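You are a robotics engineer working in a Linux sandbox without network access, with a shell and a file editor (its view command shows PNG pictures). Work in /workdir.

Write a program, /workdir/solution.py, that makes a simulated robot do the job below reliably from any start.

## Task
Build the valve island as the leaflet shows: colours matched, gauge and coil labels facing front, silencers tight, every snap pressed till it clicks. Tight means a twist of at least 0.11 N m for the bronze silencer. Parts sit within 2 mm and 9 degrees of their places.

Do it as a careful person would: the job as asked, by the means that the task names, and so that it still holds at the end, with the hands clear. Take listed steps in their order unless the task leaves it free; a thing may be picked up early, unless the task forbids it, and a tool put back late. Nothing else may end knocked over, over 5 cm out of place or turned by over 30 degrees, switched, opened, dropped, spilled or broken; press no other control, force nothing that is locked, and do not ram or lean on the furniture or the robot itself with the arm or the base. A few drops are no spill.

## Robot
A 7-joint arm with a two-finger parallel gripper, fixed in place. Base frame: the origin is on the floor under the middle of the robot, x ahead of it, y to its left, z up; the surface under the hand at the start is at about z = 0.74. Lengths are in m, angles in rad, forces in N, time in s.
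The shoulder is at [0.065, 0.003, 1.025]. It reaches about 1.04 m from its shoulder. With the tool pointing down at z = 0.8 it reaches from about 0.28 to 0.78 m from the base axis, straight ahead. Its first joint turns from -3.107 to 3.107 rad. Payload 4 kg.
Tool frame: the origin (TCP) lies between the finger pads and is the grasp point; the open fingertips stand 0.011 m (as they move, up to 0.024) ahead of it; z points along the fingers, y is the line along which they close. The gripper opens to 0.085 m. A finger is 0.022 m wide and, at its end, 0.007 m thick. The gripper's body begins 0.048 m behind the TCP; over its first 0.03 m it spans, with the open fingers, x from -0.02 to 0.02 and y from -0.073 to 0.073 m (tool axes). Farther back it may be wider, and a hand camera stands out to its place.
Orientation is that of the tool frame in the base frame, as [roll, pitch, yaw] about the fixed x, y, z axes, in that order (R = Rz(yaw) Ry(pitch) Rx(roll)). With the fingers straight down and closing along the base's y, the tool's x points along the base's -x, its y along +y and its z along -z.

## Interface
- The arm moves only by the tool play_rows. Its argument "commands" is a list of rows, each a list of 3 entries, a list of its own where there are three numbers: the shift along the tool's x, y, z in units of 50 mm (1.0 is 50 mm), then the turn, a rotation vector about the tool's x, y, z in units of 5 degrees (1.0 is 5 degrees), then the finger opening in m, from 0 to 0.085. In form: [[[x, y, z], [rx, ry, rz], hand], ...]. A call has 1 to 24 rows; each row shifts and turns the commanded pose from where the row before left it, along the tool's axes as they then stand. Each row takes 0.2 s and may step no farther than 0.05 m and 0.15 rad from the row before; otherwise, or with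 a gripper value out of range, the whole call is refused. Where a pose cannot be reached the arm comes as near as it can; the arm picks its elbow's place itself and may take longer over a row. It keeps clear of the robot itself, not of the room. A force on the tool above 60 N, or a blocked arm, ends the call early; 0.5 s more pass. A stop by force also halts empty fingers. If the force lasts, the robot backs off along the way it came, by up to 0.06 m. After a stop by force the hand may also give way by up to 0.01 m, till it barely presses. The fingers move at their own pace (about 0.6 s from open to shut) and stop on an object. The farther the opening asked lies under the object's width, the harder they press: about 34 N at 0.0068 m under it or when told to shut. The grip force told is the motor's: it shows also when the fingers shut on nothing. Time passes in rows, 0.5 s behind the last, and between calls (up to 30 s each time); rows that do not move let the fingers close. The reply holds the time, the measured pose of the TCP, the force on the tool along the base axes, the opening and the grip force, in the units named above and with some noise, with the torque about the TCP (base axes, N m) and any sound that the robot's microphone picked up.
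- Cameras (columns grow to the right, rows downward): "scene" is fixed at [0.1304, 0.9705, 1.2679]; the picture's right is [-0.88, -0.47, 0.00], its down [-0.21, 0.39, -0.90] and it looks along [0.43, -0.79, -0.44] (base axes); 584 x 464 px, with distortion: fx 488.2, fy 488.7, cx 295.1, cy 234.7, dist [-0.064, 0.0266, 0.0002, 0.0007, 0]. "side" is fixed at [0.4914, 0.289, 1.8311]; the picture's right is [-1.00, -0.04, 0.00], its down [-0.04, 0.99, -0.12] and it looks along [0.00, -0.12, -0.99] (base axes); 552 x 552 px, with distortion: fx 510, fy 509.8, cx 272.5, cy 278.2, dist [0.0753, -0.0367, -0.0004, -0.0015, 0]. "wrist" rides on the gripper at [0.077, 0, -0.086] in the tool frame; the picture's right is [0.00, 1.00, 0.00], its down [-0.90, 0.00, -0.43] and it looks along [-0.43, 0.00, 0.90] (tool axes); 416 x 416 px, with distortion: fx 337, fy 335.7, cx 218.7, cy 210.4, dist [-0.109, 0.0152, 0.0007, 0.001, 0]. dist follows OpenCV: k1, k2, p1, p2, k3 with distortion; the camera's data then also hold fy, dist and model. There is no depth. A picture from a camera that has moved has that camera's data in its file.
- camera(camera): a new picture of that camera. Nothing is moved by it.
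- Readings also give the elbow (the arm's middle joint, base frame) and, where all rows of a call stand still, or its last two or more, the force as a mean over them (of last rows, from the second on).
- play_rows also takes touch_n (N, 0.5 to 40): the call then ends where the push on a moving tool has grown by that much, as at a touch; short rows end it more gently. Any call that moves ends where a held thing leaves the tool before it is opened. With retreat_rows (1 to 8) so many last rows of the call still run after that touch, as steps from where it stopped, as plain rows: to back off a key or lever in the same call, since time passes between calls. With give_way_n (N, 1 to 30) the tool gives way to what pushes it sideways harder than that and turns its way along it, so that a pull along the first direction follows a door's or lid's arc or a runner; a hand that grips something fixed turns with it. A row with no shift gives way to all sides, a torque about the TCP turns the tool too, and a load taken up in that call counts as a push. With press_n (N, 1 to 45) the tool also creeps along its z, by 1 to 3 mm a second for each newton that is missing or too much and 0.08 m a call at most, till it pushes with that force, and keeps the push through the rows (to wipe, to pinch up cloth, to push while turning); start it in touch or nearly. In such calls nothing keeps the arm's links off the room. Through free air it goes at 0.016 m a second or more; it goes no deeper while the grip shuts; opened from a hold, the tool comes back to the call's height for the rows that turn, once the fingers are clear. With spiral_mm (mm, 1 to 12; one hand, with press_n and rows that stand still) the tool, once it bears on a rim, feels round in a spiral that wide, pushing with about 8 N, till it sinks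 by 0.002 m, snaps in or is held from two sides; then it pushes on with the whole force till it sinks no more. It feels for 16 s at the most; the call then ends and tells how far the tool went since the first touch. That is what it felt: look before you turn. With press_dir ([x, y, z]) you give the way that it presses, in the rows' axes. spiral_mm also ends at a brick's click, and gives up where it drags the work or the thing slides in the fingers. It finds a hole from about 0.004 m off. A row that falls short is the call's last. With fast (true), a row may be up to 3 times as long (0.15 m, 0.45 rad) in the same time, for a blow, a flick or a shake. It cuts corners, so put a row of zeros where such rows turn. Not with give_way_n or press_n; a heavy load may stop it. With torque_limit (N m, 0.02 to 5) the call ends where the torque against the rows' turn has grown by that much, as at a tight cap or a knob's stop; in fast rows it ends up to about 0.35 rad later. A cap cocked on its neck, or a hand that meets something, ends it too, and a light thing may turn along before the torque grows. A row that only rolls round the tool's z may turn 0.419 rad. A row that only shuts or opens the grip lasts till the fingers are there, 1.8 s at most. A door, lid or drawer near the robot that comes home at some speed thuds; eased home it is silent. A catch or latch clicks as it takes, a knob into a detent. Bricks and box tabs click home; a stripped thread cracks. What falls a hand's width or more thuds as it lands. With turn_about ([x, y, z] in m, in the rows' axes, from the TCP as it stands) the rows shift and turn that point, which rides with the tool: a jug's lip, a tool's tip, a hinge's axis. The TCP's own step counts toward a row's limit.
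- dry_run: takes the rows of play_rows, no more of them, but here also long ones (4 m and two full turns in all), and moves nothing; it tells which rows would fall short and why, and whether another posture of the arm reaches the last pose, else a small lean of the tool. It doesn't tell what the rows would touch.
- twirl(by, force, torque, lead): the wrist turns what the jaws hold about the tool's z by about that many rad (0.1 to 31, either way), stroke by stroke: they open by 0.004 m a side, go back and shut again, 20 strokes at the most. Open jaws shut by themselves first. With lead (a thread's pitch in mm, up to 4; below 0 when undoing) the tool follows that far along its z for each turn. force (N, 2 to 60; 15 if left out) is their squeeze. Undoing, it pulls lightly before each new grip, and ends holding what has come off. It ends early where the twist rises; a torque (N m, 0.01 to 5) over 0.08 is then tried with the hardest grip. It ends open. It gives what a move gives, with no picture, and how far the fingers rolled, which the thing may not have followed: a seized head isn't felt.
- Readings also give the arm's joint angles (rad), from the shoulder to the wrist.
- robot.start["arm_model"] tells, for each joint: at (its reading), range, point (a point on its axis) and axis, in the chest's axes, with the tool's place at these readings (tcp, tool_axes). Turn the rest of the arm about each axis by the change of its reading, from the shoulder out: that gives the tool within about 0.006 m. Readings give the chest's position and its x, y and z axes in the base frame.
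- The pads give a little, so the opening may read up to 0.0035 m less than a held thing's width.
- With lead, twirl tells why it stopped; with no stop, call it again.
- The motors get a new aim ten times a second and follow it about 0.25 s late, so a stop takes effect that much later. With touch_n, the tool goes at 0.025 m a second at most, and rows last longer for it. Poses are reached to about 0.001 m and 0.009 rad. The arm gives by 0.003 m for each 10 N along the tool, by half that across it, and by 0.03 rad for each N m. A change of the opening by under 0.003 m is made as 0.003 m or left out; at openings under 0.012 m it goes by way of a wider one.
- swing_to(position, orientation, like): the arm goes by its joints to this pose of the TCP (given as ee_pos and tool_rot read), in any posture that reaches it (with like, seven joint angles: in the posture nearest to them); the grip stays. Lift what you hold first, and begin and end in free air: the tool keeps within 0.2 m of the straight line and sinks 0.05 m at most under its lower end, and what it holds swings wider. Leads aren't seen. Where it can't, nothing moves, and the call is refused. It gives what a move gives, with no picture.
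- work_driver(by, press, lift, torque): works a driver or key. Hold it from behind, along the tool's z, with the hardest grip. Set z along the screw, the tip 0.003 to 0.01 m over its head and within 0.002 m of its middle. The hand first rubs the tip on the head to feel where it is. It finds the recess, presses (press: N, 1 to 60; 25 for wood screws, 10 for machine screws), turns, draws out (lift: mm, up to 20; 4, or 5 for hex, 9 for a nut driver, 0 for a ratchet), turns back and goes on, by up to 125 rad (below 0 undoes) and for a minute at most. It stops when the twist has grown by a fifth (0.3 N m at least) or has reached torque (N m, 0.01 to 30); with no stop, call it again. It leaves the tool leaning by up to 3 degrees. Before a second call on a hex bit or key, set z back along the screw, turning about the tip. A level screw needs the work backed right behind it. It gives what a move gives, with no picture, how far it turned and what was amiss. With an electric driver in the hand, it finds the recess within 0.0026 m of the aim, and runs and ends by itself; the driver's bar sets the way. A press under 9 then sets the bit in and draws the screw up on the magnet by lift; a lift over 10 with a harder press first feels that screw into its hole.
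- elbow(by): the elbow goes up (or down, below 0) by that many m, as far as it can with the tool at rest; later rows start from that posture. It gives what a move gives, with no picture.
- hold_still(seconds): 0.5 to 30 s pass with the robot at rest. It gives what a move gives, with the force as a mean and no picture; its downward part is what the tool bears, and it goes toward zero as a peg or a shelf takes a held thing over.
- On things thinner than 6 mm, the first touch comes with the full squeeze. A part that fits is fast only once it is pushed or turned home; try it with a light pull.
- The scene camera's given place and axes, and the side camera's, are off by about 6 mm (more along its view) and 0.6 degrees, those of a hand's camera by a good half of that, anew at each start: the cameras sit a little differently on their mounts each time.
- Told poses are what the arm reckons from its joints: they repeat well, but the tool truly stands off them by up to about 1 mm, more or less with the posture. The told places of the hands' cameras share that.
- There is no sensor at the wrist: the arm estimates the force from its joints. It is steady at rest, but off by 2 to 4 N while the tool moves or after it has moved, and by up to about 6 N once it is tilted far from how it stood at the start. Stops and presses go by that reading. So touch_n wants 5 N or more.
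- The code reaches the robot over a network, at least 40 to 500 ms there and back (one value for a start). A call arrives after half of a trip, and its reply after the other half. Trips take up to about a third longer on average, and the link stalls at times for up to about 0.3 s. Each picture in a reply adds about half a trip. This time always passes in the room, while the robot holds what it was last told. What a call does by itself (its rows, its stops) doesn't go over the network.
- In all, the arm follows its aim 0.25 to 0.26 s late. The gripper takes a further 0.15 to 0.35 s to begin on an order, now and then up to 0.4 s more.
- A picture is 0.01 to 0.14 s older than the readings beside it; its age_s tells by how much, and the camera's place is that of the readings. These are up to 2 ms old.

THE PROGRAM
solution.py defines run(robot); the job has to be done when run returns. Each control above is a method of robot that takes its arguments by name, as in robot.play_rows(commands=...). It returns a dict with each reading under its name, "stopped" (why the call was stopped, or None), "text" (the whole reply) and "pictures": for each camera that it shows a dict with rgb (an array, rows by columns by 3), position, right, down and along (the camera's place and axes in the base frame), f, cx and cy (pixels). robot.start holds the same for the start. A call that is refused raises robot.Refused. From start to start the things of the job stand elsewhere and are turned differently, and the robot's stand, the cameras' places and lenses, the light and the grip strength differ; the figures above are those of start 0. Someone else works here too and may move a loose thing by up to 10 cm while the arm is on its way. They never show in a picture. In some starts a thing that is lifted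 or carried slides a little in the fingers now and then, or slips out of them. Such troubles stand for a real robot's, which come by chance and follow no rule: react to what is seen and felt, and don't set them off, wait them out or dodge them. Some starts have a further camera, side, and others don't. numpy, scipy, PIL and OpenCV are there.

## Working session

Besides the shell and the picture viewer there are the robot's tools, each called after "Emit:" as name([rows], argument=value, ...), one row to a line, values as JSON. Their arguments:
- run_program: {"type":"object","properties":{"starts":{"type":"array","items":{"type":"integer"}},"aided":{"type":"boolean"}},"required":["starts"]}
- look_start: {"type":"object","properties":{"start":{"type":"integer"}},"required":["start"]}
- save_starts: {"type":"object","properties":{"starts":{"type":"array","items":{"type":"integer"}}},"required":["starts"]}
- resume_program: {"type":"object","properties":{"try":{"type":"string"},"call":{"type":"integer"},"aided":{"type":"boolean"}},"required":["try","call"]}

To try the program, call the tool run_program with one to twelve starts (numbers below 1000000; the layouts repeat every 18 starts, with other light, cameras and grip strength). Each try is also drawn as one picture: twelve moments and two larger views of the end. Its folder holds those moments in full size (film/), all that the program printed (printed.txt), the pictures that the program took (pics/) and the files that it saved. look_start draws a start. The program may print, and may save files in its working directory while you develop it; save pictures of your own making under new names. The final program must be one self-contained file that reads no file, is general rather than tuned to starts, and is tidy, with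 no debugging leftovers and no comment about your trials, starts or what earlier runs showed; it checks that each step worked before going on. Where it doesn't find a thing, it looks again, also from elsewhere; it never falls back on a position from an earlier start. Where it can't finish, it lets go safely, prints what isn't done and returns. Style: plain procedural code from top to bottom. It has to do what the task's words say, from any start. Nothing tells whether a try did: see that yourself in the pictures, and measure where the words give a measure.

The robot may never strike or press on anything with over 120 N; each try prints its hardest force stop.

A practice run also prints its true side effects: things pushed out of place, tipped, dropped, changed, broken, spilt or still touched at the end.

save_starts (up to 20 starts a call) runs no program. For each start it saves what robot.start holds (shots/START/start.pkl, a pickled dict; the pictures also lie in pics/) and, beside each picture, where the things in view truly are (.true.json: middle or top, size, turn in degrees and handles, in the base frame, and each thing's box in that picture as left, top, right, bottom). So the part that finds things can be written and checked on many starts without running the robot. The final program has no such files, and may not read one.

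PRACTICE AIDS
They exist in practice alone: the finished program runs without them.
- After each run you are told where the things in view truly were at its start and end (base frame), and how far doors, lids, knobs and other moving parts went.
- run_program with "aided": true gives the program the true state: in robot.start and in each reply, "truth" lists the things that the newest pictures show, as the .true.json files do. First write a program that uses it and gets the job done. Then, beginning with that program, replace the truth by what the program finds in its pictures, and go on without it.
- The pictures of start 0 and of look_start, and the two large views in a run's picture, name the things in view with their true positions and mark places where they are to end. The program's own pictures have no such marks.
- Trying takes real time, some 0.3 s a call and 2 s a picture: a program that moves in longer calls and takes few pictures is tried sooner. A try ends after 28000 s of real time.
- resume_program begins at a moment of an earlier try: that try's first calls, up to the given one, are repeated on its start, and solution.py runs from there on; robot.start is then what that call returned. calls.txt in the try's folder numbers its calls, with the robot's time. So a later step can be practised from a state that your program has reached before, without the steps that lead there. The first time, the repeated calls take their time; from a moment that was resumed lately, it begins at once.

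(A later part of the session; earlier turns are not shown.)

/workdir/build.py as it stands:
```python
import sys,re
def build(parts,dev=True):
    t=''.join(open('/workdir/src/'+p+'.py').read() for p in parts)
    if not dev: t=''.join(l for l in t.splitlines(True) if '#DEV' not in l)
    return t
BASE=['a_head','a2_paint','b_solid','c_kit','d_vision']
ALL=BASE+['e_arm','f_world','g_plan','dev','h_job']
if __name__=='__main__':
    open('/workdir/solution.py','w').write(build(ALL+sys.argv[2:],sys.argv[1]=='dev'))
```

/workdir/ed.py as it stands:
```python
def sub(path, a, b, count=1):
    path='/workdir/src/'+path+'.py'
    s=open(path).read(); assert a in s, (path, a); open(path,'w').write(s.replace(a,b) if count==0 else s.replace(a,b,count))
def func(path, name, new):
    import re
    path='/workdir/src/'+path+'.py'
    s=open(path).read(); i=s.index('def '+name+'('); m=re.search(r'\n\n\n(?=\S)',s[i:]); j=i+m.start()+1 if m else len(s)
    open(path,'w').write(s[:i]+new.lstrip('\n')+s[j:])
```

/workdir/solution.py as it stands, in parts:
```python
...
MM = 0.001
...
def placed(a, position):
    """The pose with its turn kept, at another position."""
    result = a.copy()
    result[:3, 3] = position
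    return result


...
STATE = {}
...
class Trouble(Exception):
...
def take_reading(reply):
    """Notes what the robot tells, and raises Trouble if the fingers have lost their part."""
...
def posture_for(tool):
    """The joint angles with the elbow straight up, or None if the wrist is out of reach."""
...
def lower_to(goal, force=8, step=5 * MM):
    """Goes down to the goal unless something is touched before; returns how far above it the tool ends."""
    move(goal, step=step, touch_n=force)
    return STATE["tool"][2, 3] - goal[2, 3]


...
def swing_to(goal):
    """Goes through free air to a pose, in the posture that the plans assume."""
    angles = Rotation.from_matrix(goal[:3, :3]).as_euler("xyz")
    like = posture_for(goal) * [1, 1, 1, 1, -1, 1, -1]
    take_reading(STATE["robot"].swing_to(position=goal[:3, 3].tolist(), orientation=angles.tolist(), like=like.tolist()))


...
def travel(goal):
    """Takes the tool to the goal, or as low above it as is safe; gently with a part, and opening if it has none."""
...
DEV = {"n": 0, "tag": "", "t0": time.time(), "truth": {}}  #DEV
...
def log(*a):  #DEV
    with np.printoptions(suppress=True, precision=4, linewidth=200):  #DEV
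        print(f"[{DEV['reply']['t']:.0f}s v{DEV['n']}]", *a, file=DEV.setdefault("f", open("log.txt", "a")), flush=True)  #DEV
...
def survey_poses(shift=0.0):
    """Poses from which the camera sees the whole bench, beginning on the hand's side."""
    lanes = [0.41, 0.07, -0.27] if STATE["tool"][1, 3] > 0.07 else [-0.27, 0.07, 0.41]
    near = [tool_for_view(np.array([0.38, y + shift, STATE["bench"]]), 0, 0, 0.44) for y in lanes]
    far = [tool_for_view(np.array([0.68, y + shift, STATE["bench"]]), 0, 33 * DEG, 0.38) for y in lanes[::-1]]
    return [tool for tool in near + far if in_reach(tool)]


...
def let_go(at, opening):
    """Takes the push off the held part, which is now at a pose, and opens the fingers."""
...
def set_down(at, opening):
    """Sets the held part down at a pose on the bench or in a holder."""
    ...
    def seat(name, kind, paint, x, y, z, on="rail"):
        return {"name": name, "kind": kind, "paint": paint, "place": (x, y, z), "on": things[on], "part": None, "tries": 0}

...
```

Emit:
run_program(starts=[114,132,150,126], aided=true)

```text
start 114: the program ran to its end; ended at 458 s after 216 calls; force stops 0; side effects: none; picture: runs/020_start114/film.png
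truly, at the start (base frame, m): black solenoid coil middle [0.4, 0.46, 0.754], turned -81.0 degrees; black solenoid coil middle [0.406, 0.323, 0.754], turned -87.0 degrees; black solenoid coil middle [0.48, -0.061, 0.754], turned -65.0 degrees; black solenoid coil middle [0.53, -0.206, 0.754], turned -94.0 degrees; red clamp valve middle [0.644, 0.487, 0.754], turned -88.0 degrees; red coil cap middle [0.717, 0.228, 0.747], turned -49.0 degrees; yellow clamp valve middle [0.604, 0.391, 0.769], turned -75.0 degrees; yellow coil cap middle [0.487, 0.26, 0.747], turned -123.0 degrees; green clamp valve middle [0.636, -0.084, 0.754], turned 142.0 degrees; green coil cap middle [0.72, -0.187, 0.747], turned 165.0 degrees; blue clamp valve middle [0.631, -0.16, 0.769], turned -102.0 degrees; blue coil cap middle [0.418, 0.051, 0.747], turned 101.0 degrees; black blanking plate middle [0.698, 0.07, 0.748], turned -87.0 degrees; bronze silencer middle [0.715, 0.38, 0.78], turned -90.0 degrees; bronze silencer middle [0.715, 0.32, 0.78], turned -90.0 degrees; pressure gauge middle [0.715, -0.08, 0.781], turned -90.0 degrees
truly, at the end (base frame, m): black solenoid coil middle [0.4, 0.46, 0.754], turned -81.0 degrees; black solenoid coil middle [0.406, 0.323, 0.754], turned -87.0 degrees; black solenoid coil middle [0.48, -0.061, 0.754], turned -65.0 degrees; black solenoid coil middle [0.53, -0.206, 0.754], turned -94.0 degrees; red clamp valve middle [0.686, 0.56, 0.754], turned -104.0 degrees; red coil cap middle [0.478, -0.404, 0.747], turned -62.0 degrees; yellow clamp valve middle [0.604, 0.391, 0.769], turned -75.0 degrees; yellow coil cap middle [0.487, 0.26, 0.747], turned -123.0 degrees; green clamp valve middle [0.636, -0.084, 0.754], turned 142.0 degrees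; green coil cap middle [0.72, -0.187, 0.747], turned 165.0 degrees; blue clamp valve middle [0.631, -0.16, 0.769], turned -102.0 degrees; blue coil cap middle [0.413, -0.187, 0.747], turned -94.0 degrees; black blanking plate middle [0.426, 0.163, 0.748], turned -133.0 degrees; bronze silencer middle [0.715, 0.38, 0.78], turned -90.0 degrees; bronze silencer middle [0.715, 0.32, 0.78], turned -90.0 degrees; pressure gauge middle [0.715, -0.08, 0.781], turned -90.0 degrees
fitting moved to [ 0.448 -0.292]
red cap moved to [ 0.739 -0.458]
red cap moved to [ 0.477 -0.403]
blue cap moved to [ 0.827 -0.443]
blue cap moved to [ 0.413 -0.188]
fitting moved to [ 0.788 -0.454]
fitting moved to [ 0.448 -0.292]
blanking plate moved to [0.638 0.642]
blanking plate moved to [0.425 0.163]
Not done: blanking plate, red valve, yellow valve, green valve, blue valve, coil on the red valve, coil on the yellow valve, coil on the green valve, coil on the blue valve, red cap, yellow cap, green cap, blue cap, back silencer, front silencer, push-in fitting, gauge.

start 132: the program ran to its end; ended at 475 s after 212 calls; force stops 0; side effects: none; picture: runs/020_start132/film.png
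truly, at the start (base frame, m): black solenoid coil middle [0.4, 0.46, 0.754], turned -81.0 degrees; black solenoid coil middle [0.406, 0.323, 0.754], turned -87.0 degrees; black solenoid coil middle [0.48, -0.061, 0.754], turned -65.0 degrees; black solenoid coil middle [0.53, -0.206, 0.754], turned -94.0 degrees; red clamp valve middle [0.644, 0.487, 0.754], turned -88.0 degrees; red coil cap middle [0.717, 0.228, 0.747], turned -49.0 degrees; yellow clamp valve middle [0.604, 0.391, 0.769], turned -75.0 degrees; yellow coil cap middle [0.487, 0.26, 0.747], turned -123.0 degrees; green clamp valve middle [0.636, -0.084, 0.754], turned 142.0 degrees; green coil cap middle [0.72, -0.187, 0.747], turned 165.0 degrees; blue clamp valve middle [0.631, -0.16, 0.769], turned -102.0 degrees; blue coil cap middle [0.418, 0.051, 0.747], turned 101.0 degrees; black blanking plate middle [0.698, 0.07, 0.748], turned -87.0 degrees; bronze silencer middle [0.715, 0.38, 0.78], turned -90.0 degrees; bronze silencer middle [0.715, 0.32, 0.78], turned -90.0 degrees; pressure gauge middle [0.715, -0.08, 0.781], turned -90.0 degrees
truly, at the end (base frame, m): black solenoid coil middle [0.4, 0.46, 0.754], turned -81.0 degrees; black solenoid coil middle [0.406, 0.323, 0.754], turned -87.0 degrees; black solenoid coil middle [0.48, -0.061, 0.754], turned -65.0 degrees; black solenoid coil middle [0.53, -0.206, 0.754], turned -94.0 degrees; red clamp valve middle [0.644, 0.487, 0.754], turned -88.0 degrees; red coil cap middle [0.478, -0.403, 0.747], turned -63.0 degrees; yellow clamp valve middle [0.604, 0.391, 0.769], turned -75.0 degrees; yellow coil cap middle [0.487, 0.26, 0.747], turned -123.0 degrees; green clamp valve middle [0.636, -0.084, 0.754], turned 142.0 degrees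; green coil cap middle [0.72, -0.187, 0.747], turned 165.0 degrees; blue clamp valve middle [0.631, -0.16, 0.769], turned -102.0 degrees; blue coil cap middle [0.415, -0.188, 0.747], turned -94.0 degrees; black blanking plate middle [0.426, 0.163, 0.748], turned 37.0 degrees; bronze silencer middle [0.715, 0.38, 0.78], turned -90.0 degrees; bronze silencer middle [0.715, 0.32, 0.78], turned -90.0 degrees; pressure gauge middle [0.715, -0.08, 0.781], turned -90.0 degrees
fitting moved to [ 0.448 -0.292]
red cap moved to [ 0.735 -0.455]
red cap moved to [ 0.477 -0.403]
blue cap moved to [ 0.83  -0.444]
blue cap moved to [ 0.413 -0.188]
fitting the fingers did not shut on it
fitting moved to [ 0.448 -0.299]
blanking plate moved to [0.644 0.648]
blanking plate moved to [0.425 0.163]
Not done: blanking plate, red valve, yellow valve, green valve, blue valve, coil on the red valve, coil on the yellow valve, coil on the green valve, coil on the blue valve, red cap, yellow cap, green cap, blue cap, back silencer, front silencer, push-in fitting, gauge.

start 150: the program ran to its end; ended at 438 s after 205 calls; force stops 0; side effects: none; picture: runs/020_start150/film.png
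truly, at the start (base frame, m): black solenoid coil middle [0.4, 0.46, 0.754], turned -81.0 degrees; black solenoid coil middle [0.406, 0.323, 0.754], turned -87.0 degrees; black solenoid coil middle [0.48, -0.061, 0.754], turned -65.0 degrees; black solenoid coil middle [0.53, -0.206, 0.754], turned -94.0 degrees; red clamp valve middle [0.644, 0.487, 0.754], turned -88.0 degrees; red coil cap middle [0.717, 0.228, 0.747], turned -49.0 degrees; yellow clamp valve middle [0.604, 0.391, 0.769], turned -75.0 degrees; yellow coil cap middle [0.487, 0.26, 0.747], turned -123.0 degrees; green clamp valve middle [0.636, -0.084, 0.754], turned 142.0 degrees; green coil cap middle [0.72, -0.187, 0.747], turned 165.0 degrees; blue clamp valve middle [0.631, -0.16, 0.769], turned -102.0 degrees; blue coil cap middle [0.418, 0.051, 0.747], turned 101.0 degrees; black blanking plate middle [0.698, 0.07, 0.748], turned -87.0 degrees; bronze silencer middle [0.715, 0.38, 0.78], turned -90.0 degrees; bronze silencer middle [0.715, 0.32, 0.78], turned -90.0 degrees; pressure gauge middle [0.715, -0.08, 0.781], turned -90.0 degrees
truly, at the end (base frame, m): black solenoid coil middle [0.4, 0.46, 0.754], turned -81.0 degrees; black solenoid coil middle [0.406, 0.323, 0.754], turned -87.0 degrees; black solenoid coil middle [0.48, -0.061, 0.754], turned -65.0 degrees; black solenoid coil middle [0.53, -0.206, 0.754], turned -94.0 degrees; red clamp valve middle [0.644, 0.487, 0.754], turned -88.0 degrees; red coil cap middle [0.479, -0.403, 0.747], turned -62.0 degrees; yellow clamp valve middle [0.604, 0.391, 0.769], turned -75.0 degrees; yellow coil cap middle [0.487, 0.26, 0.747], turned -123.0 degrees; green clamp valve middle [0.636, -0.084, 0.754], turned 142.0 degrees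; green coil cap middle [0.72, -0.187, 0.747], turned 165.0 degrees; blue clamp valve middle [0.631, -0.16, 0.769], turned -102.0 degrees; blue coil cap middle [0.414, -0.187, 0.747], turned 15.0 degrees; black blanking plate middle [0.435, 0.138, 0.748], turned -57.0 degrees; bronze silencer middle [0.715, 0.38, 0.78], turned -90.0 degrees; bronze silencer middle [0.715, 0.32, 0.78], turned -90.0 degrees; pressure gauge middle [0.715, -0.08, 0.781], turned -90.0 degrees
fitting moved to [ 0.448 -0.292]
red cap moved to [ 0.734 -0.454]
red cap moved to [ 0.477 -0.403]
blue cap moved to [ 0.804 -0.464]
blue cap moved to [ 0.413 -0.188]
fitting moved to [ 0.807 -0.465]
fitting moved to [ 0.448 -0.292]
blanking plate the fingers did not shut on it
blanking plate moved to [0.436 0.137]
Not done: blanking plate, red valve, yellow valve, green valve, blue valve, coil on the red valve, coil on the yellow valve, coil on the green valve, coil on the blue valve, red cap, yellow cap, green cap, blue cap, back silencer, front silencer, push-in fitting, gauge.

start 126: the program ran to its end; ended at 437 s after 205 calls; force stops 0; side effects: none; picture: runs/020_start126/film.png
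truly, at the start (base frame, m): black solenoid coil middle [0.391, 0.455, 0.754], turned -109.0 degrees; black solenoid coil middle [0.444, 0.389, 0.754], turned -49.0 degrees; black solenoid coil middle [0.481, -0.001, 0.754], turned -113.0 degrees; black solenoid coil middle [0.444, -0.078, 0.754], turned -105.0 degrees; red clamp valve middle [0.643, 0.539, 0.769], turned -82.0 degrees; red coil cap middle [0.459, 0.339, 0.747], turned -64.0 degrees; yellow clamp valve middle [0.627, 0.482, 0.769], turned -76.0 degrees; yellow coil cap middle [0.696, 0.155, 0.747], turned 97.0 degrees; green clamp valve middle [0.62, 0.028, 0.769], turned -81.0 degrees; green coil cap middle [0.505, 0.124, 0.747], turned -114.0 degrees; blue clamp valve middle [0.619, -0.047, 0.769], turned -85.0 degrees; blue coil cap middle [0.42, 0.086, 0.747], turned 138.0 degrees; black blanking plate middle [0.644, -0.137, 0.748], turned 174.0 degrees; bronze silencer middle [0.715, 0.48, 0.78], turned -90.0 degrees; bronze silencer middle [0.715, 0.42, 0.78], turned -90.0 degrees; pressure gauge middle [0.715, 0.02, 0.781], turned -90.0 degrees
truly, at the end (base frame, m): black solenoid coil middle [0.391, 0.455, 0.754], turned -109.0 degrees; black solenoid coil middle [0.444, 0.389, 0.754], turned -49.0 degrees; black solenoid coil middle [0.481, -0.001, 0.754], turned -113.0 degrees; black solenoid coil middle [0.444, -0.078, 0.754], turned -105.0 degrees; red clamp valve middle [0.643, 0.539, 0.769], turned -82.0 degrees; red coil cap middle [0.492, -0.211, 0.747], turned 69.0 degrees; yellow clamp valve middle [0.627, 0.482, 0.769], turned -76.0 degrees; yellow coil cap middle [0.696, 0.155, 0.747], turned 97.0 degrees; green clamp valve middle [0.62, 0.028, 0.769], turned -81.0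 degrees; green coil cap middle [0.505, 0.124, 0.747], turned -114.0 degrees; blue clamp valve middle [0.619, -0.047, 0.769], turned -85.0 degrees; blue coil cap middle [0.428, -0.309, 0.747], turned -74.0 degrees; black blanking plate middle [0.593, -0.173, 0.748], turned 166.0 degrees; bronze silencer middle [0.715, 0.48, 0.78], turned -90.0 degrees; bronze silencer middle [0.715, 0.42, 0.78], turned -90.0 degrees; pressure gauge middle [0.715, 0.02, 0.781], turned -90.0 degrees
fitting moved to [0.431 0.223]
red cap moved to [ 0.796 -0.359]
red cap moved to [ 0.491 -0.21 ]
blue cap moved to [ 0.843 -0.349]
blue cap moved to [ 0.428 -0.308]
fitting moved to [ 0.839 -0.353]
fitting moved to [ 0.556 -0.316]
blanking plate it slipped out of the fingers
blanking plate moved to [ 0.593 -0.173]
Not done: blanking plate, red valve, yellow valve, green valve, blue valve, coil on the red valve, coil on the yellow valve, coil on the green valve, coil on the blue valve, red cap, yellow cap, green cap, blue cap, back silencer, front silencer, push-in fitting, gauge.
```

```bash
cd /workdir && for s in 114 132 150 126; do echo "-- $s"; grep "plan fitting" -A4 runs/020_start$s/log.txt | sed -n 1,6p | cut -c1-170;  grep "TROUBLE" -B5 -A5 runs/020_start$s/log.txt | cut -c1-170; done; grep -h "shut\|grip" runs/020_start114/log.txt | cut -c1-150
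```

```text
-- 114
[59s v11]   plan fitting [0.5232 0.0305 0.7495] cost 102.9 w18 tip [-2. -7. 15.] h10 l-0 o44 -> (array([ 0.45, -0.29,  0.75]), array([ 0.,  1., -0.])) h-31 l-0 o44
[85s v12]   plan fitting [0.5232 0.0306 0.7495] cost 102.7 w18 tip [-2. -7. 15.] h10 l0 o44 -> (array([ 0.45, -0.29,  0.75]), array([ 0.,  1., -0.])) h-31 l0 o44
[94s v12]     down [ 0.1  0.1 -0.4] F [0. 0. 0.] w 44.4 0.1  
[96s v12]     shut [ 0.1 -0.  -0.5] F [0. 0. 0.] w 31.1 40.9  
[104s v13]   grip 0.33 [-0.1  0.1 -0.1] [-0.  -0.   0.1] w 0.0311 [ 0.33  0.31  0.29 -0.42 -0.5   0.19  0.13  0.08 -0.01]
[112s v13]     set down [-0.2  0.3  0. ] F [-3.  1.  6.] w 31.1 41.1  
-- 132
[63s v11]   plan fitting [0.5221 0.0299 0.7489] cost 102.8 w18 tip [-2. -7. 15.] h10 l0 o44 -> (array([ 0.45, -0.29,  0.75]), array([ 0.,  1., -0.])) h-31 l0 o44
[89s v12]   plan fitting [0.5227 0.0297 0.7489] cost 102.7 w18 tip [-2. -7. 15.] h10 l0 o44 -> (array([ 0.45, -0.29,  0.75]), array([0., 1., 0.])) h-31 l0 o44
[99s v12]     down [-0.5 -0.5 -0.8] F [0. 0. 1.] w 43.9 0.0  
[101s v12]     shut [-0.5 -0.2 -0.3] F [-0.  0.  0.] w 31.5 31.9  
[110s v13]   grip 0.49 [-0.1  0.4 -0.2] [-0. -0. -0.] w 0.0315 [ 0.49  0.43  0.41 -0.5  -0.55  0.36  0.32  0.21  0.18]
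[119s v13]     set down [-0.2 -0.4 -0.1] F [-1.  0.  5.] w 31.5 31.5  
[301s v21] FAR fitting 0.8964472580639198
[301s v21]   plan fitting [ 0.4425 -0.2938  0.7487] cost 104.0 w18 tip [-0.  1.  4.] h20 l45 o31 -> (array([ 0.85, -0.45,  0.75]), array([0., 1., 0.])) h-22 l45 o31
[311s v22]   plan fitting [ 0.4426 -0.293   0.7487] cost 103.9 w18 tip [-0.  1.  4.] h20 l45 o31 -> (array([ 0.85, -0.45,  0.75]), array([ 0.,  1., -0.])) h-22 l45 o31
[320s v22]     down [1.8 0.3 0.1] F [-1.  1.  1.] w 31.3 0.0  
[322s v22]     shut [1.7 0.4 0.2] F [-1.  1.  1.] w 8.5 0.2  
[324s v22] TROUBLE fitting the fingers did not shut on it
[334s v22]   plan fitting [ 0.4426 -0.293   0.7487] cost 101.6 w18 tip [-0. -7. 10.] h20 l-0 o31 -> (array([ 0.45, -0.29,  0.75]), array([ 0.,  1., -0.])) h20 l-0 o31
[340s v23]   lost fitting [ 0.4429 -0.2937  0.7487] e/c/s 0.02 -0.90 1.00
[340s v23]   found fitting [ 0.345  -0.2795  0.7489] up [-0.  1.  0.] yaw -115 e/c/s 0.68 0.68 1.00
[340s v23]   plan fitting [ 0.345  -0.2795  0.7489] cost 101.5 w18 tip [ 0. -7. 10.] h-30 l-0 o32 -> (array([ 0.45, -0.3 ,  0.75]), array([-0.,  1.,  0.])) h-23 l-0 o32
[348s v24]   plan fitting [ 0.3457 -0.2799  0.7489] cost 101.4 w18 tip [ 0. -7. 10.] h-30 l0 o32 -> (array([ 0.45, -0.3 ,  0.75]), array([-0.,  1.,  0.])) h-23 l0 o32
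-- 150
[59s v11]   plan fitting [0.5229 0.0301 0.7495] cost 102.8 w18 tip [-2. -7. 15.] h10 l0 o44 -> (array([ 0.45, -0.29,  0.75]), array([ 0.,  1., -0.])) h-31 l0 o44
[85s v12]   plan fitting [0.5231 0.0306 0.7495] cost 102.7 w18 tip [-2. -7. 15.] h10 l0 o44 -> (array([ 0.45, -0.29,  0.75]), array([ 0.,  1., -0.])) h-31 l0 o44
[94s v12]     down [-0.1 -0.4 -0.4] F [-1. -0. -0.] w 44.5 0.1  
[96s v12]     shut [-0.2 -0.4 -0.5] F [-1. -1. -0.] w 31.7 39.7  
[104s v13]   grip 0.59 [-0.2  0.2 -0.2] [-0. -0. -0.] w 0.0317 [ 0.59  0.53  0.5  -0.41 -0.45  0.42  0.36  0.24  0.26]
[112s v13]     set down [ 0.3  0.3 -0.1] F [-2.  1.  5.] w 31.7 40.3  
[365s v25]   plan blanking plate [0.6983 0.0695 0.7487] cost 105.8 w17 tip [-6.  3.  9.] h70 l45 o80 -> (array([0.74, 0.61, 0.74]), array([ 0., -0.,  1.])) h56 l45 o80
[376s v26]   label 1.0 [0.79 0.35]
[376s v26]   plan blanking plate [0.6976 0.0699 0.7487] cost 105.6 w17 tip [-6.  2.  9.] h70 l45 o80 -> (array([0.74, 0.61, 0.74]), array([ 0., -0.,  1.])) h56 l45 o80
[384s v26]     down [-1.6  0.5 -0.6] F [ 0.  2. -1.] w 80.8 0.1  
[386s v26]     shut [-0.4 -1.2  4.1] F [ 0. -0.  5.] w 7.2 1.7  
[389s v26] TROUBLE blanking plate the fingers did not shut on it
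[396s v26]   plan blanking plate [0.6976 0.0699 0.7487] cost 101.6 w17 tip [-0.  0.  1.] h-0 l-0 o41 -> (array([0.44, 0.14, 0.74]), array([ 0., -0.,  1.])) h14 l-0 o41
[402s v27]   lost blanking plate [0.6954 0.0686 0.7487] e/c/s 0.02 -0.34 1.00
[402s v27]   found blanking plate [0.7231 0.0964 0.7487] up [ 0. -0.  1.] yaw -69 e/c/s 0.66 0.88 1.00
[402s v27]   label 0.94 [0.78 0.39]
[402s v27]   plan blanking plate [0.7231 0.0964 0.7487] cost 101.6 w17 tip [-0.  0.  1.] h20 l0 o40 -> (array([0.44, 0.14, 0.74]), array([ 0., -0.,  1.])) h32 l0 o40
-- 126
[59s v11]   plan fitting [0.6467 0.3357 0.7498] cost 102.1 w18 tip [-1. -7.  7.] h-0 l-0 o58 -> (array([0.43, 0.22, 0.75]), array([0., 1., 0.])) h2 l-0 o58
[84s v12]   plan fitting [0.6462 0.3356 0.7498] cost 102.4 w18 tip [-6. -7.  8.] h-0 l0 o58 -> (array([0.43, 0.22, 0.75]), array([0., 1., 0.])) h2 l0 o58
[92s v12]     down [-1.4 -0.2 -0.9] F [-0. -1.  3.] w 58.0 0.1  
[94s v12]     shut [-0.8  0.6 -0.7] F [ 0. -0.  3.] w 46.0 35.7  
[101s v13]   grip 0.51 [0.4 0.  0.2] [ 0.2  0.  -0.3] w 0.046 [ 0.51  0.35  0.32 -0.1  -0.64  0.28  0.25 -0.23  0.14]
[109s v13]     set down [ 0.4 -0.  -0.1] F [ 1. -0.  5.] w 46.0 35.4  
[378s v26]   label 1.0 [0.79 0.37]
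[378s v26]   plan blanking plate [ 0.6437 -0.1364  0.749 ] cost 104.8 w17 tip [1. 6. 9.] h-100 l45 o42 -> (array([ 0.89, -0.3 ,  0.74]), array([ 0., -0.,  1.])) h-57 l45 
[386s v26]     down [-0.  -0.   0.1] F [-1. -2.  1.] w 42.0 0.0  
[387s v26]     shut [-0.1  0.2  0.3] F [-1. -2.  1.] w 28.0 35.8  
[392s v26]    .  stopped in row 6: the held thing left the tool; the commanded pose is now the measured one w 0.0076 [0.7284, -0.1826, 0.8385]
[392s v26] TROUBLE blanking plate it slipped out of the fingers
[401s v27]   found blanking plate [ 0.7045 -0.1738  0.749 ] up [-0. -0.  1.] yaw 169 e/c/s 0.95 0.87 1.00
[401s v27]   plan blanking plate [ 0.7045 -0.1738  0.749 ] cost 101.8 w17 tip [0. 0. 1.] h-100 l-0 o40 -> (array([ 0.59, -0.17,  0.74]), array([-0., -0.,  1.])) h-103 l-0
[409s v28]   label 0.91 [0.8 0.4]
[409s v28]   plan blanking plate [ 0.7044 -0.1737  0.749 ] cost 101.6 w17 tip [ 0. -0.  1.] h-100 l0 o40 -> (array([ 0.59, -0.17,  0.74]), array([-0.,  0.,  1.])) h-103 l
[417s v28]     down [-0.3  0.9 -0.6] F [-0. -0. -0.] w 40.0 0.1  
[96s v12]     shut [ 0.1 -0.  -0.5] F [0. 0. 0.] w 31.1 40.9  
[104s v13]   grip 0.33 [-0.1  0.1 -0.1] [-0.  -0.   0.1] w 0.0311 [ 0.33  0.31  0.29 -0.42 -0.5   0.19  0.13  0.08 -0.01]
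[136s v14]     shut [ 1.2  1.6 -0.6] F [-1. -1. -0.] w 16.8 32.1  
[148s v15]   grip 1.61 [-0.1  0.3  0. ] [ 0.  -0.1  0. ] w 0.0168 [1.61 1.53 1.51 1.46 1.41 1.39 1.36 0.68 1.26]
[180s v16]     shut [-0.1  0.4 -0.2] F [-2. -1. -1.] w 16.8 34.0  
[187s v17]   grip 1.58 [-0.1  0.3 -0. ] [ 0.  -0.1  0. ] w 0.0168 [1.58 1.51 1.5  1.46 1.41 1.37 1.36 1.24 1.26]
[218s v18]     shut [ 0.5 -0.  -0.4] F [-1.  0. -2.] w 16.8 34.3  
[230s v19]   grip 1.05 [0.1 0.  0.1] [-0. -0.  0.] w 0.0168 [ 1.05  0.97  0.7  -0.62 -0.67  0.82  0.57  0.55  0.65]
[267s v21]     shut [ 0.1  0.2 -1.2] F [ 0. -2. -1.] w 16.8 34.7  
[278s v22]   grip 1.46 [0.  0.2 0. ] [0. 0. 0.] w 0.0168 [1.46 1.32 1.34 1.29 1.24 1.15 1.22 1.17 0.98]
[308s v23]     shut [-1.  -0.6 -0. ] F [-0. -0. -1.] w 18.9 39.8  
[317s v24]   grip 0.3 [-0.1 -0.  -0. ] [ 0.  0. -0.] w 0.0189 [ 0.3   0.22  0.2   0.16  0.1   0.09  0.02 -0.06 -0.04]
[349s v25]     shut [-0.2  0.1  0.6] F [-0.  1. -1.] w 18.9 32.9  
[357s v26]   grip 0.32 [-0.  -0.  -0.1] [-0.   0.   0.1] w 0.0189 [ 0.32  0.25  0.22  0.04 -0.46  0.1  -0.   -0.12 -0.27]
[390s v27]     shut [-0.3 -0.2  0.5] F [-1. -0. -1.] w 28.0 41.2  
[401s v28]   grip 0.47 [-0.  -0.1 -0. ] [-0.  0.  0.] w 0.028 [0.47 0.38 0.36 0.35 0.27 0.24 0.24 0.12 0.1 ]
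[435s v29]     shut [-0.1 -0.  -0.3] F [-1. -1. -0.] w 28.0 41.0  
[446s v30]   grip 1.4 [-0.   0.3  0.1] [-0.2  0.1  0.6] w 0.028 [1.4  1.32 1.3  1.25 1.2  1.18 1.15 1.05 1.05]
```

```bash
cd /workdir && python - <<'E'
from ed import sub, func
func('h_job','make_safe','''
def make_safe():
    """Puts a held part back where it was taken, or else down where the hand is, and lifts the hand clear."""
    for put_back in (True, True, False):
        try:
            if STATE["held"] and put_back:
                set_down(*STATE["held"]["taken"])
            if STATE["held"]:
                lower_to(placed(STATE["tool"], [*STATE["tool"][:2, 3], STATE["bench"]]), 6)
                let_go(STATE["tool"] @ STATE["held"]["in_hand"], STATE["width"] + 8 * MM)
            travel(STATE["tool"])
            return
        except Exception as trouble:
            print(f"While getting clear: {trouble}.")
            log("make_safe", trouble)  #DEV
''')
sub('h_job','''        except (Trouble, STATE["robot"].Refused) as trouble:
            log("TROUBLE", seat["name"], trouble)  #DEV
''','''        except Exception as trouble:
            log("TROUBLE", seat["name"], trouble, "" if isinstance(trouble, Trouble) else __import__("traceback").format_exc())  #DEV
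''')
sub('h_job','except (Trouble, robot.Refused) as trouble:','except Exception as trouble:')
func('e_arm','swing_to','''
def swing_to_any(goals):
    """Goes through free air to the first of the poses that the arm accepts, in the posture that the plans assume."""
    for goal in goals:
        angles = Rotation.from_matrix(goal[:3, :3]).as_euler("xyz").tolist()
        like = (posture_for(goal) * [1, 1, 1, 1, -1, 1, -1]).tolist()
        try:
            take_reading(STATE["robot"].swing_to(position=goal[:3, 3].tolist(), orientation=angles, like=like))
            return
        except STATE["robot"].Refused as refusal:
            print(f"A swing was refused: {refusal}.")
''')
sub('h_job','swing_to(survey_poses()[0])','swing_to_any(survey_poses())')
E
python build.py final && python -c "import solution" && grep -n "DEV\|log(\|tell(\|dev_" solution.py; wc solution.py; awk 'length>130' solution.py | wc -l; awk '{print length}' solution.py | sort -n | tail -3; python -m pyflakes solution.py 2>&1 | head; awk 'length>125 {print FILENAME":"FNR": "$0}' src/[a-h]*.py | grep -v "#DEV"
```

```text
723:        hit &= np.abs(np.log(shaded(paint, normal)[:, None] / PAINTS[like])).max(2).min(1) < 0.55
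743:    level = np.log(colour.mean(2) + 0.02).astype(np.float32)
759:                expected = np.log(paint.mean())
815:        level = np.abs(np.log(np.where(face[1][:, None], PAINT_TOP[face[0]], PAINT_SIDE[face[0]]))).max(1)
 1744 11230 86412 solution.py
13
138
144
145
python3.13: No module named pyflakes
src/c_kit.py:106:                                   (8, [(gap + 7.3, tip - 6), (gap + 13, tip - 7), (gap + 14.5, tip - 38), (gap + 7.3, tip - 38)]),
src/c_kit.py:107:                                   (14, [(gap + 14, tip - 37), (gap + 28, tip - 44), (knee_y + 1, knee_z), (knee_y - 14, knee_z - 6)]),
src/c_kit.py:108:                                   (18, [(gap + 2, tip - 42), (gap + 8, tip - 36), (gap + 16, tip - 42), (20, -78), (7, -72)])]:
src/f_world.py:21:     "coil": {"rests": [DOWN, TOP, LEFT, RIGHT, BACK, FRONT], "usual": 1, "stops": [DOWN, TOP, LEFT, RIGHT, BACK], "round": False,
src/f_world.py:25:     "cap": {"rests": [DOWN, TOP, FRONT], "usual": 1, "stops": [DOWN, (0, -0.5, -0.87), FRONT, (0, -0.91, 0.42)], "round": True,
src/f_world.py:107:     hit = cv2.resize(hit.reshape(pixels.shape[:2]).astype(np.uint8), view["rgb"].shape[1::-1], interpolation=cv2.INTER_NEAREST)
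src/f_world.py:180:     return points[index], area[seen], (s["skin_paint"][index], (normals[index, 2] > 0.5).astype(int)), area[seen].sum() / max(area.sum(), 1e-12)
src/f_world.py:243:                for t in neighbours(trial, trial["shape"]["radius"]) if "stand" not in KINDS[trial["kind"]] or t["kind"] != "holder")
src/f_world.py:328:     white = [(x, 0.57 * z - 1, z) for x in strip for z in (6, 12)] + [(x, 0.57 * z, z) for x in (-204, 204) for z in range(20, 90, 6)]
src/f_world.py:370:             trials += [assess(rough, a, views) for a in guesses_at(rough, view, project(view, middle_of(rough)), STATE["bench"])]
src/f_world.py:371:         trials = [t for t in trials if is_convincing(t) and (not t["sure"] or t["seen"] > 0.8 and t["merit"] > 1.4) and not collides(t)]
src/f_world.py:391:                 thing.update(pose=trial["pose"] if trial["seen"] > 0.7 else thing["pose"], sure=True, seen_at=STATE["pictures"])
src/f_world.py:408:     return STATE["bench"] + 6 * MM * np.unique(np.round((heights[y, x] - STATE["bench"])[(gap > 0) & (gap < 30 * MM)] / (6 * MM)))
src/f_world.py:412:     """Looks for a part in any pose, also on top of other things, where the pictures have its colour and nothing known has."""
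src/f_world.py:455:     text = cv2.Sobel(cv2.GaussianBlur(text, (0, 0), 3), cv2.CV_32F, 1, 0)[top - 4:top + rows + 4, left - 4:left + columns + 4]
src/g_plan.py:95:             for angle, flip, rank, depth in product(np.arange(24) * 15 * DEG, (1, -1), range(len(points)), range(deepest, -1, -3)):
src/g_plan.py:101:                 held_area = s["skin_area"][(np.abs(x) < 11) & (np.abs(y) > width / 2 - 0.6) & (z < tip_reach(width * MM) / MM)].sum()
src/g_plan.py:103:                     grasps.append({"tool": tool, "width": width * MM, "cost": cost + 0.4 * rank + (deepest - depth) ** 2 / 40})
src/g_plan.py:167:     for heading, lean, aside, depth in product(range(-180, 180, 10), range(-45, 61, 15), (0, 5, -5), (7, 4, 1, -0.5, -2, -4)):
src/g_plan.py:177:                 best = (cost, {"grasp": grasp, "width": narrowest, "widest": opening, "from": thing["pose"], "opening": opening,
src/g_plan.py:208:     end, details = ways_to_hold(thing, seat, maps, STEEPEST if thing["kind"] in ("silencer", "gauge", "fitting") else 32 * DEG)
src/h_job.py:5:     tools = [tool_for_view(target, bearing_of(target) + t, lean * DEG, distance) for t in (turn, turn / 2, 0) for lean in (10, 25, 40)]
src/h_job.py:78:     tools = [tool_for_view(label[:3, 3], heading * DEG, lean * DEG, 0.2) for heading in range(-180, 180, 20) for lean in (-20, 0, 25, 55)]
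src/h_job.py:119:     loose = [t for t in neighbours(thing, 0.06) if not t["fixed"] and t["kind"] in ("valve", "plate", "coil", "cap", "fitting")]
src/h_job.py:122:     other = min(loose, key=lambda t: np.linalg.norm(middle_of(t) - middle_of(thing)) - t["shape"]["radius"] + 0.02 * len(t["misses"]))
src/h_job.py:159:         if np.linalg.norm((tool - STATE["tool"])[:2, 3]) < 0.015 and np.linalg.norm(turn_of(inverse(tool) @ STATE["tool"])) < 0.2:
src/h_job.py:215:     for drop, turn, spread, doubt in [(0, 0, still, 0), (2, 0, sunk, 0.08), (7, 0, sunk, 0.1), (14, 0, sunk, 0.15), (22, 0, sunk, 0.2),
src/h_job.py:218:         edges = refine(trial, [view], known(), spread, None if spread is sunk else tool, (2.5, 1.5) if spread is still else (10, 6, 4, 2.5, 1.5))
src/h_job.py:357:             [seat(f"{side} silencer", "silencer", "bronze", *port, RAIL_TOP) for side, port in zip(("back", "front"), EXHAUST_PORTS)],
```

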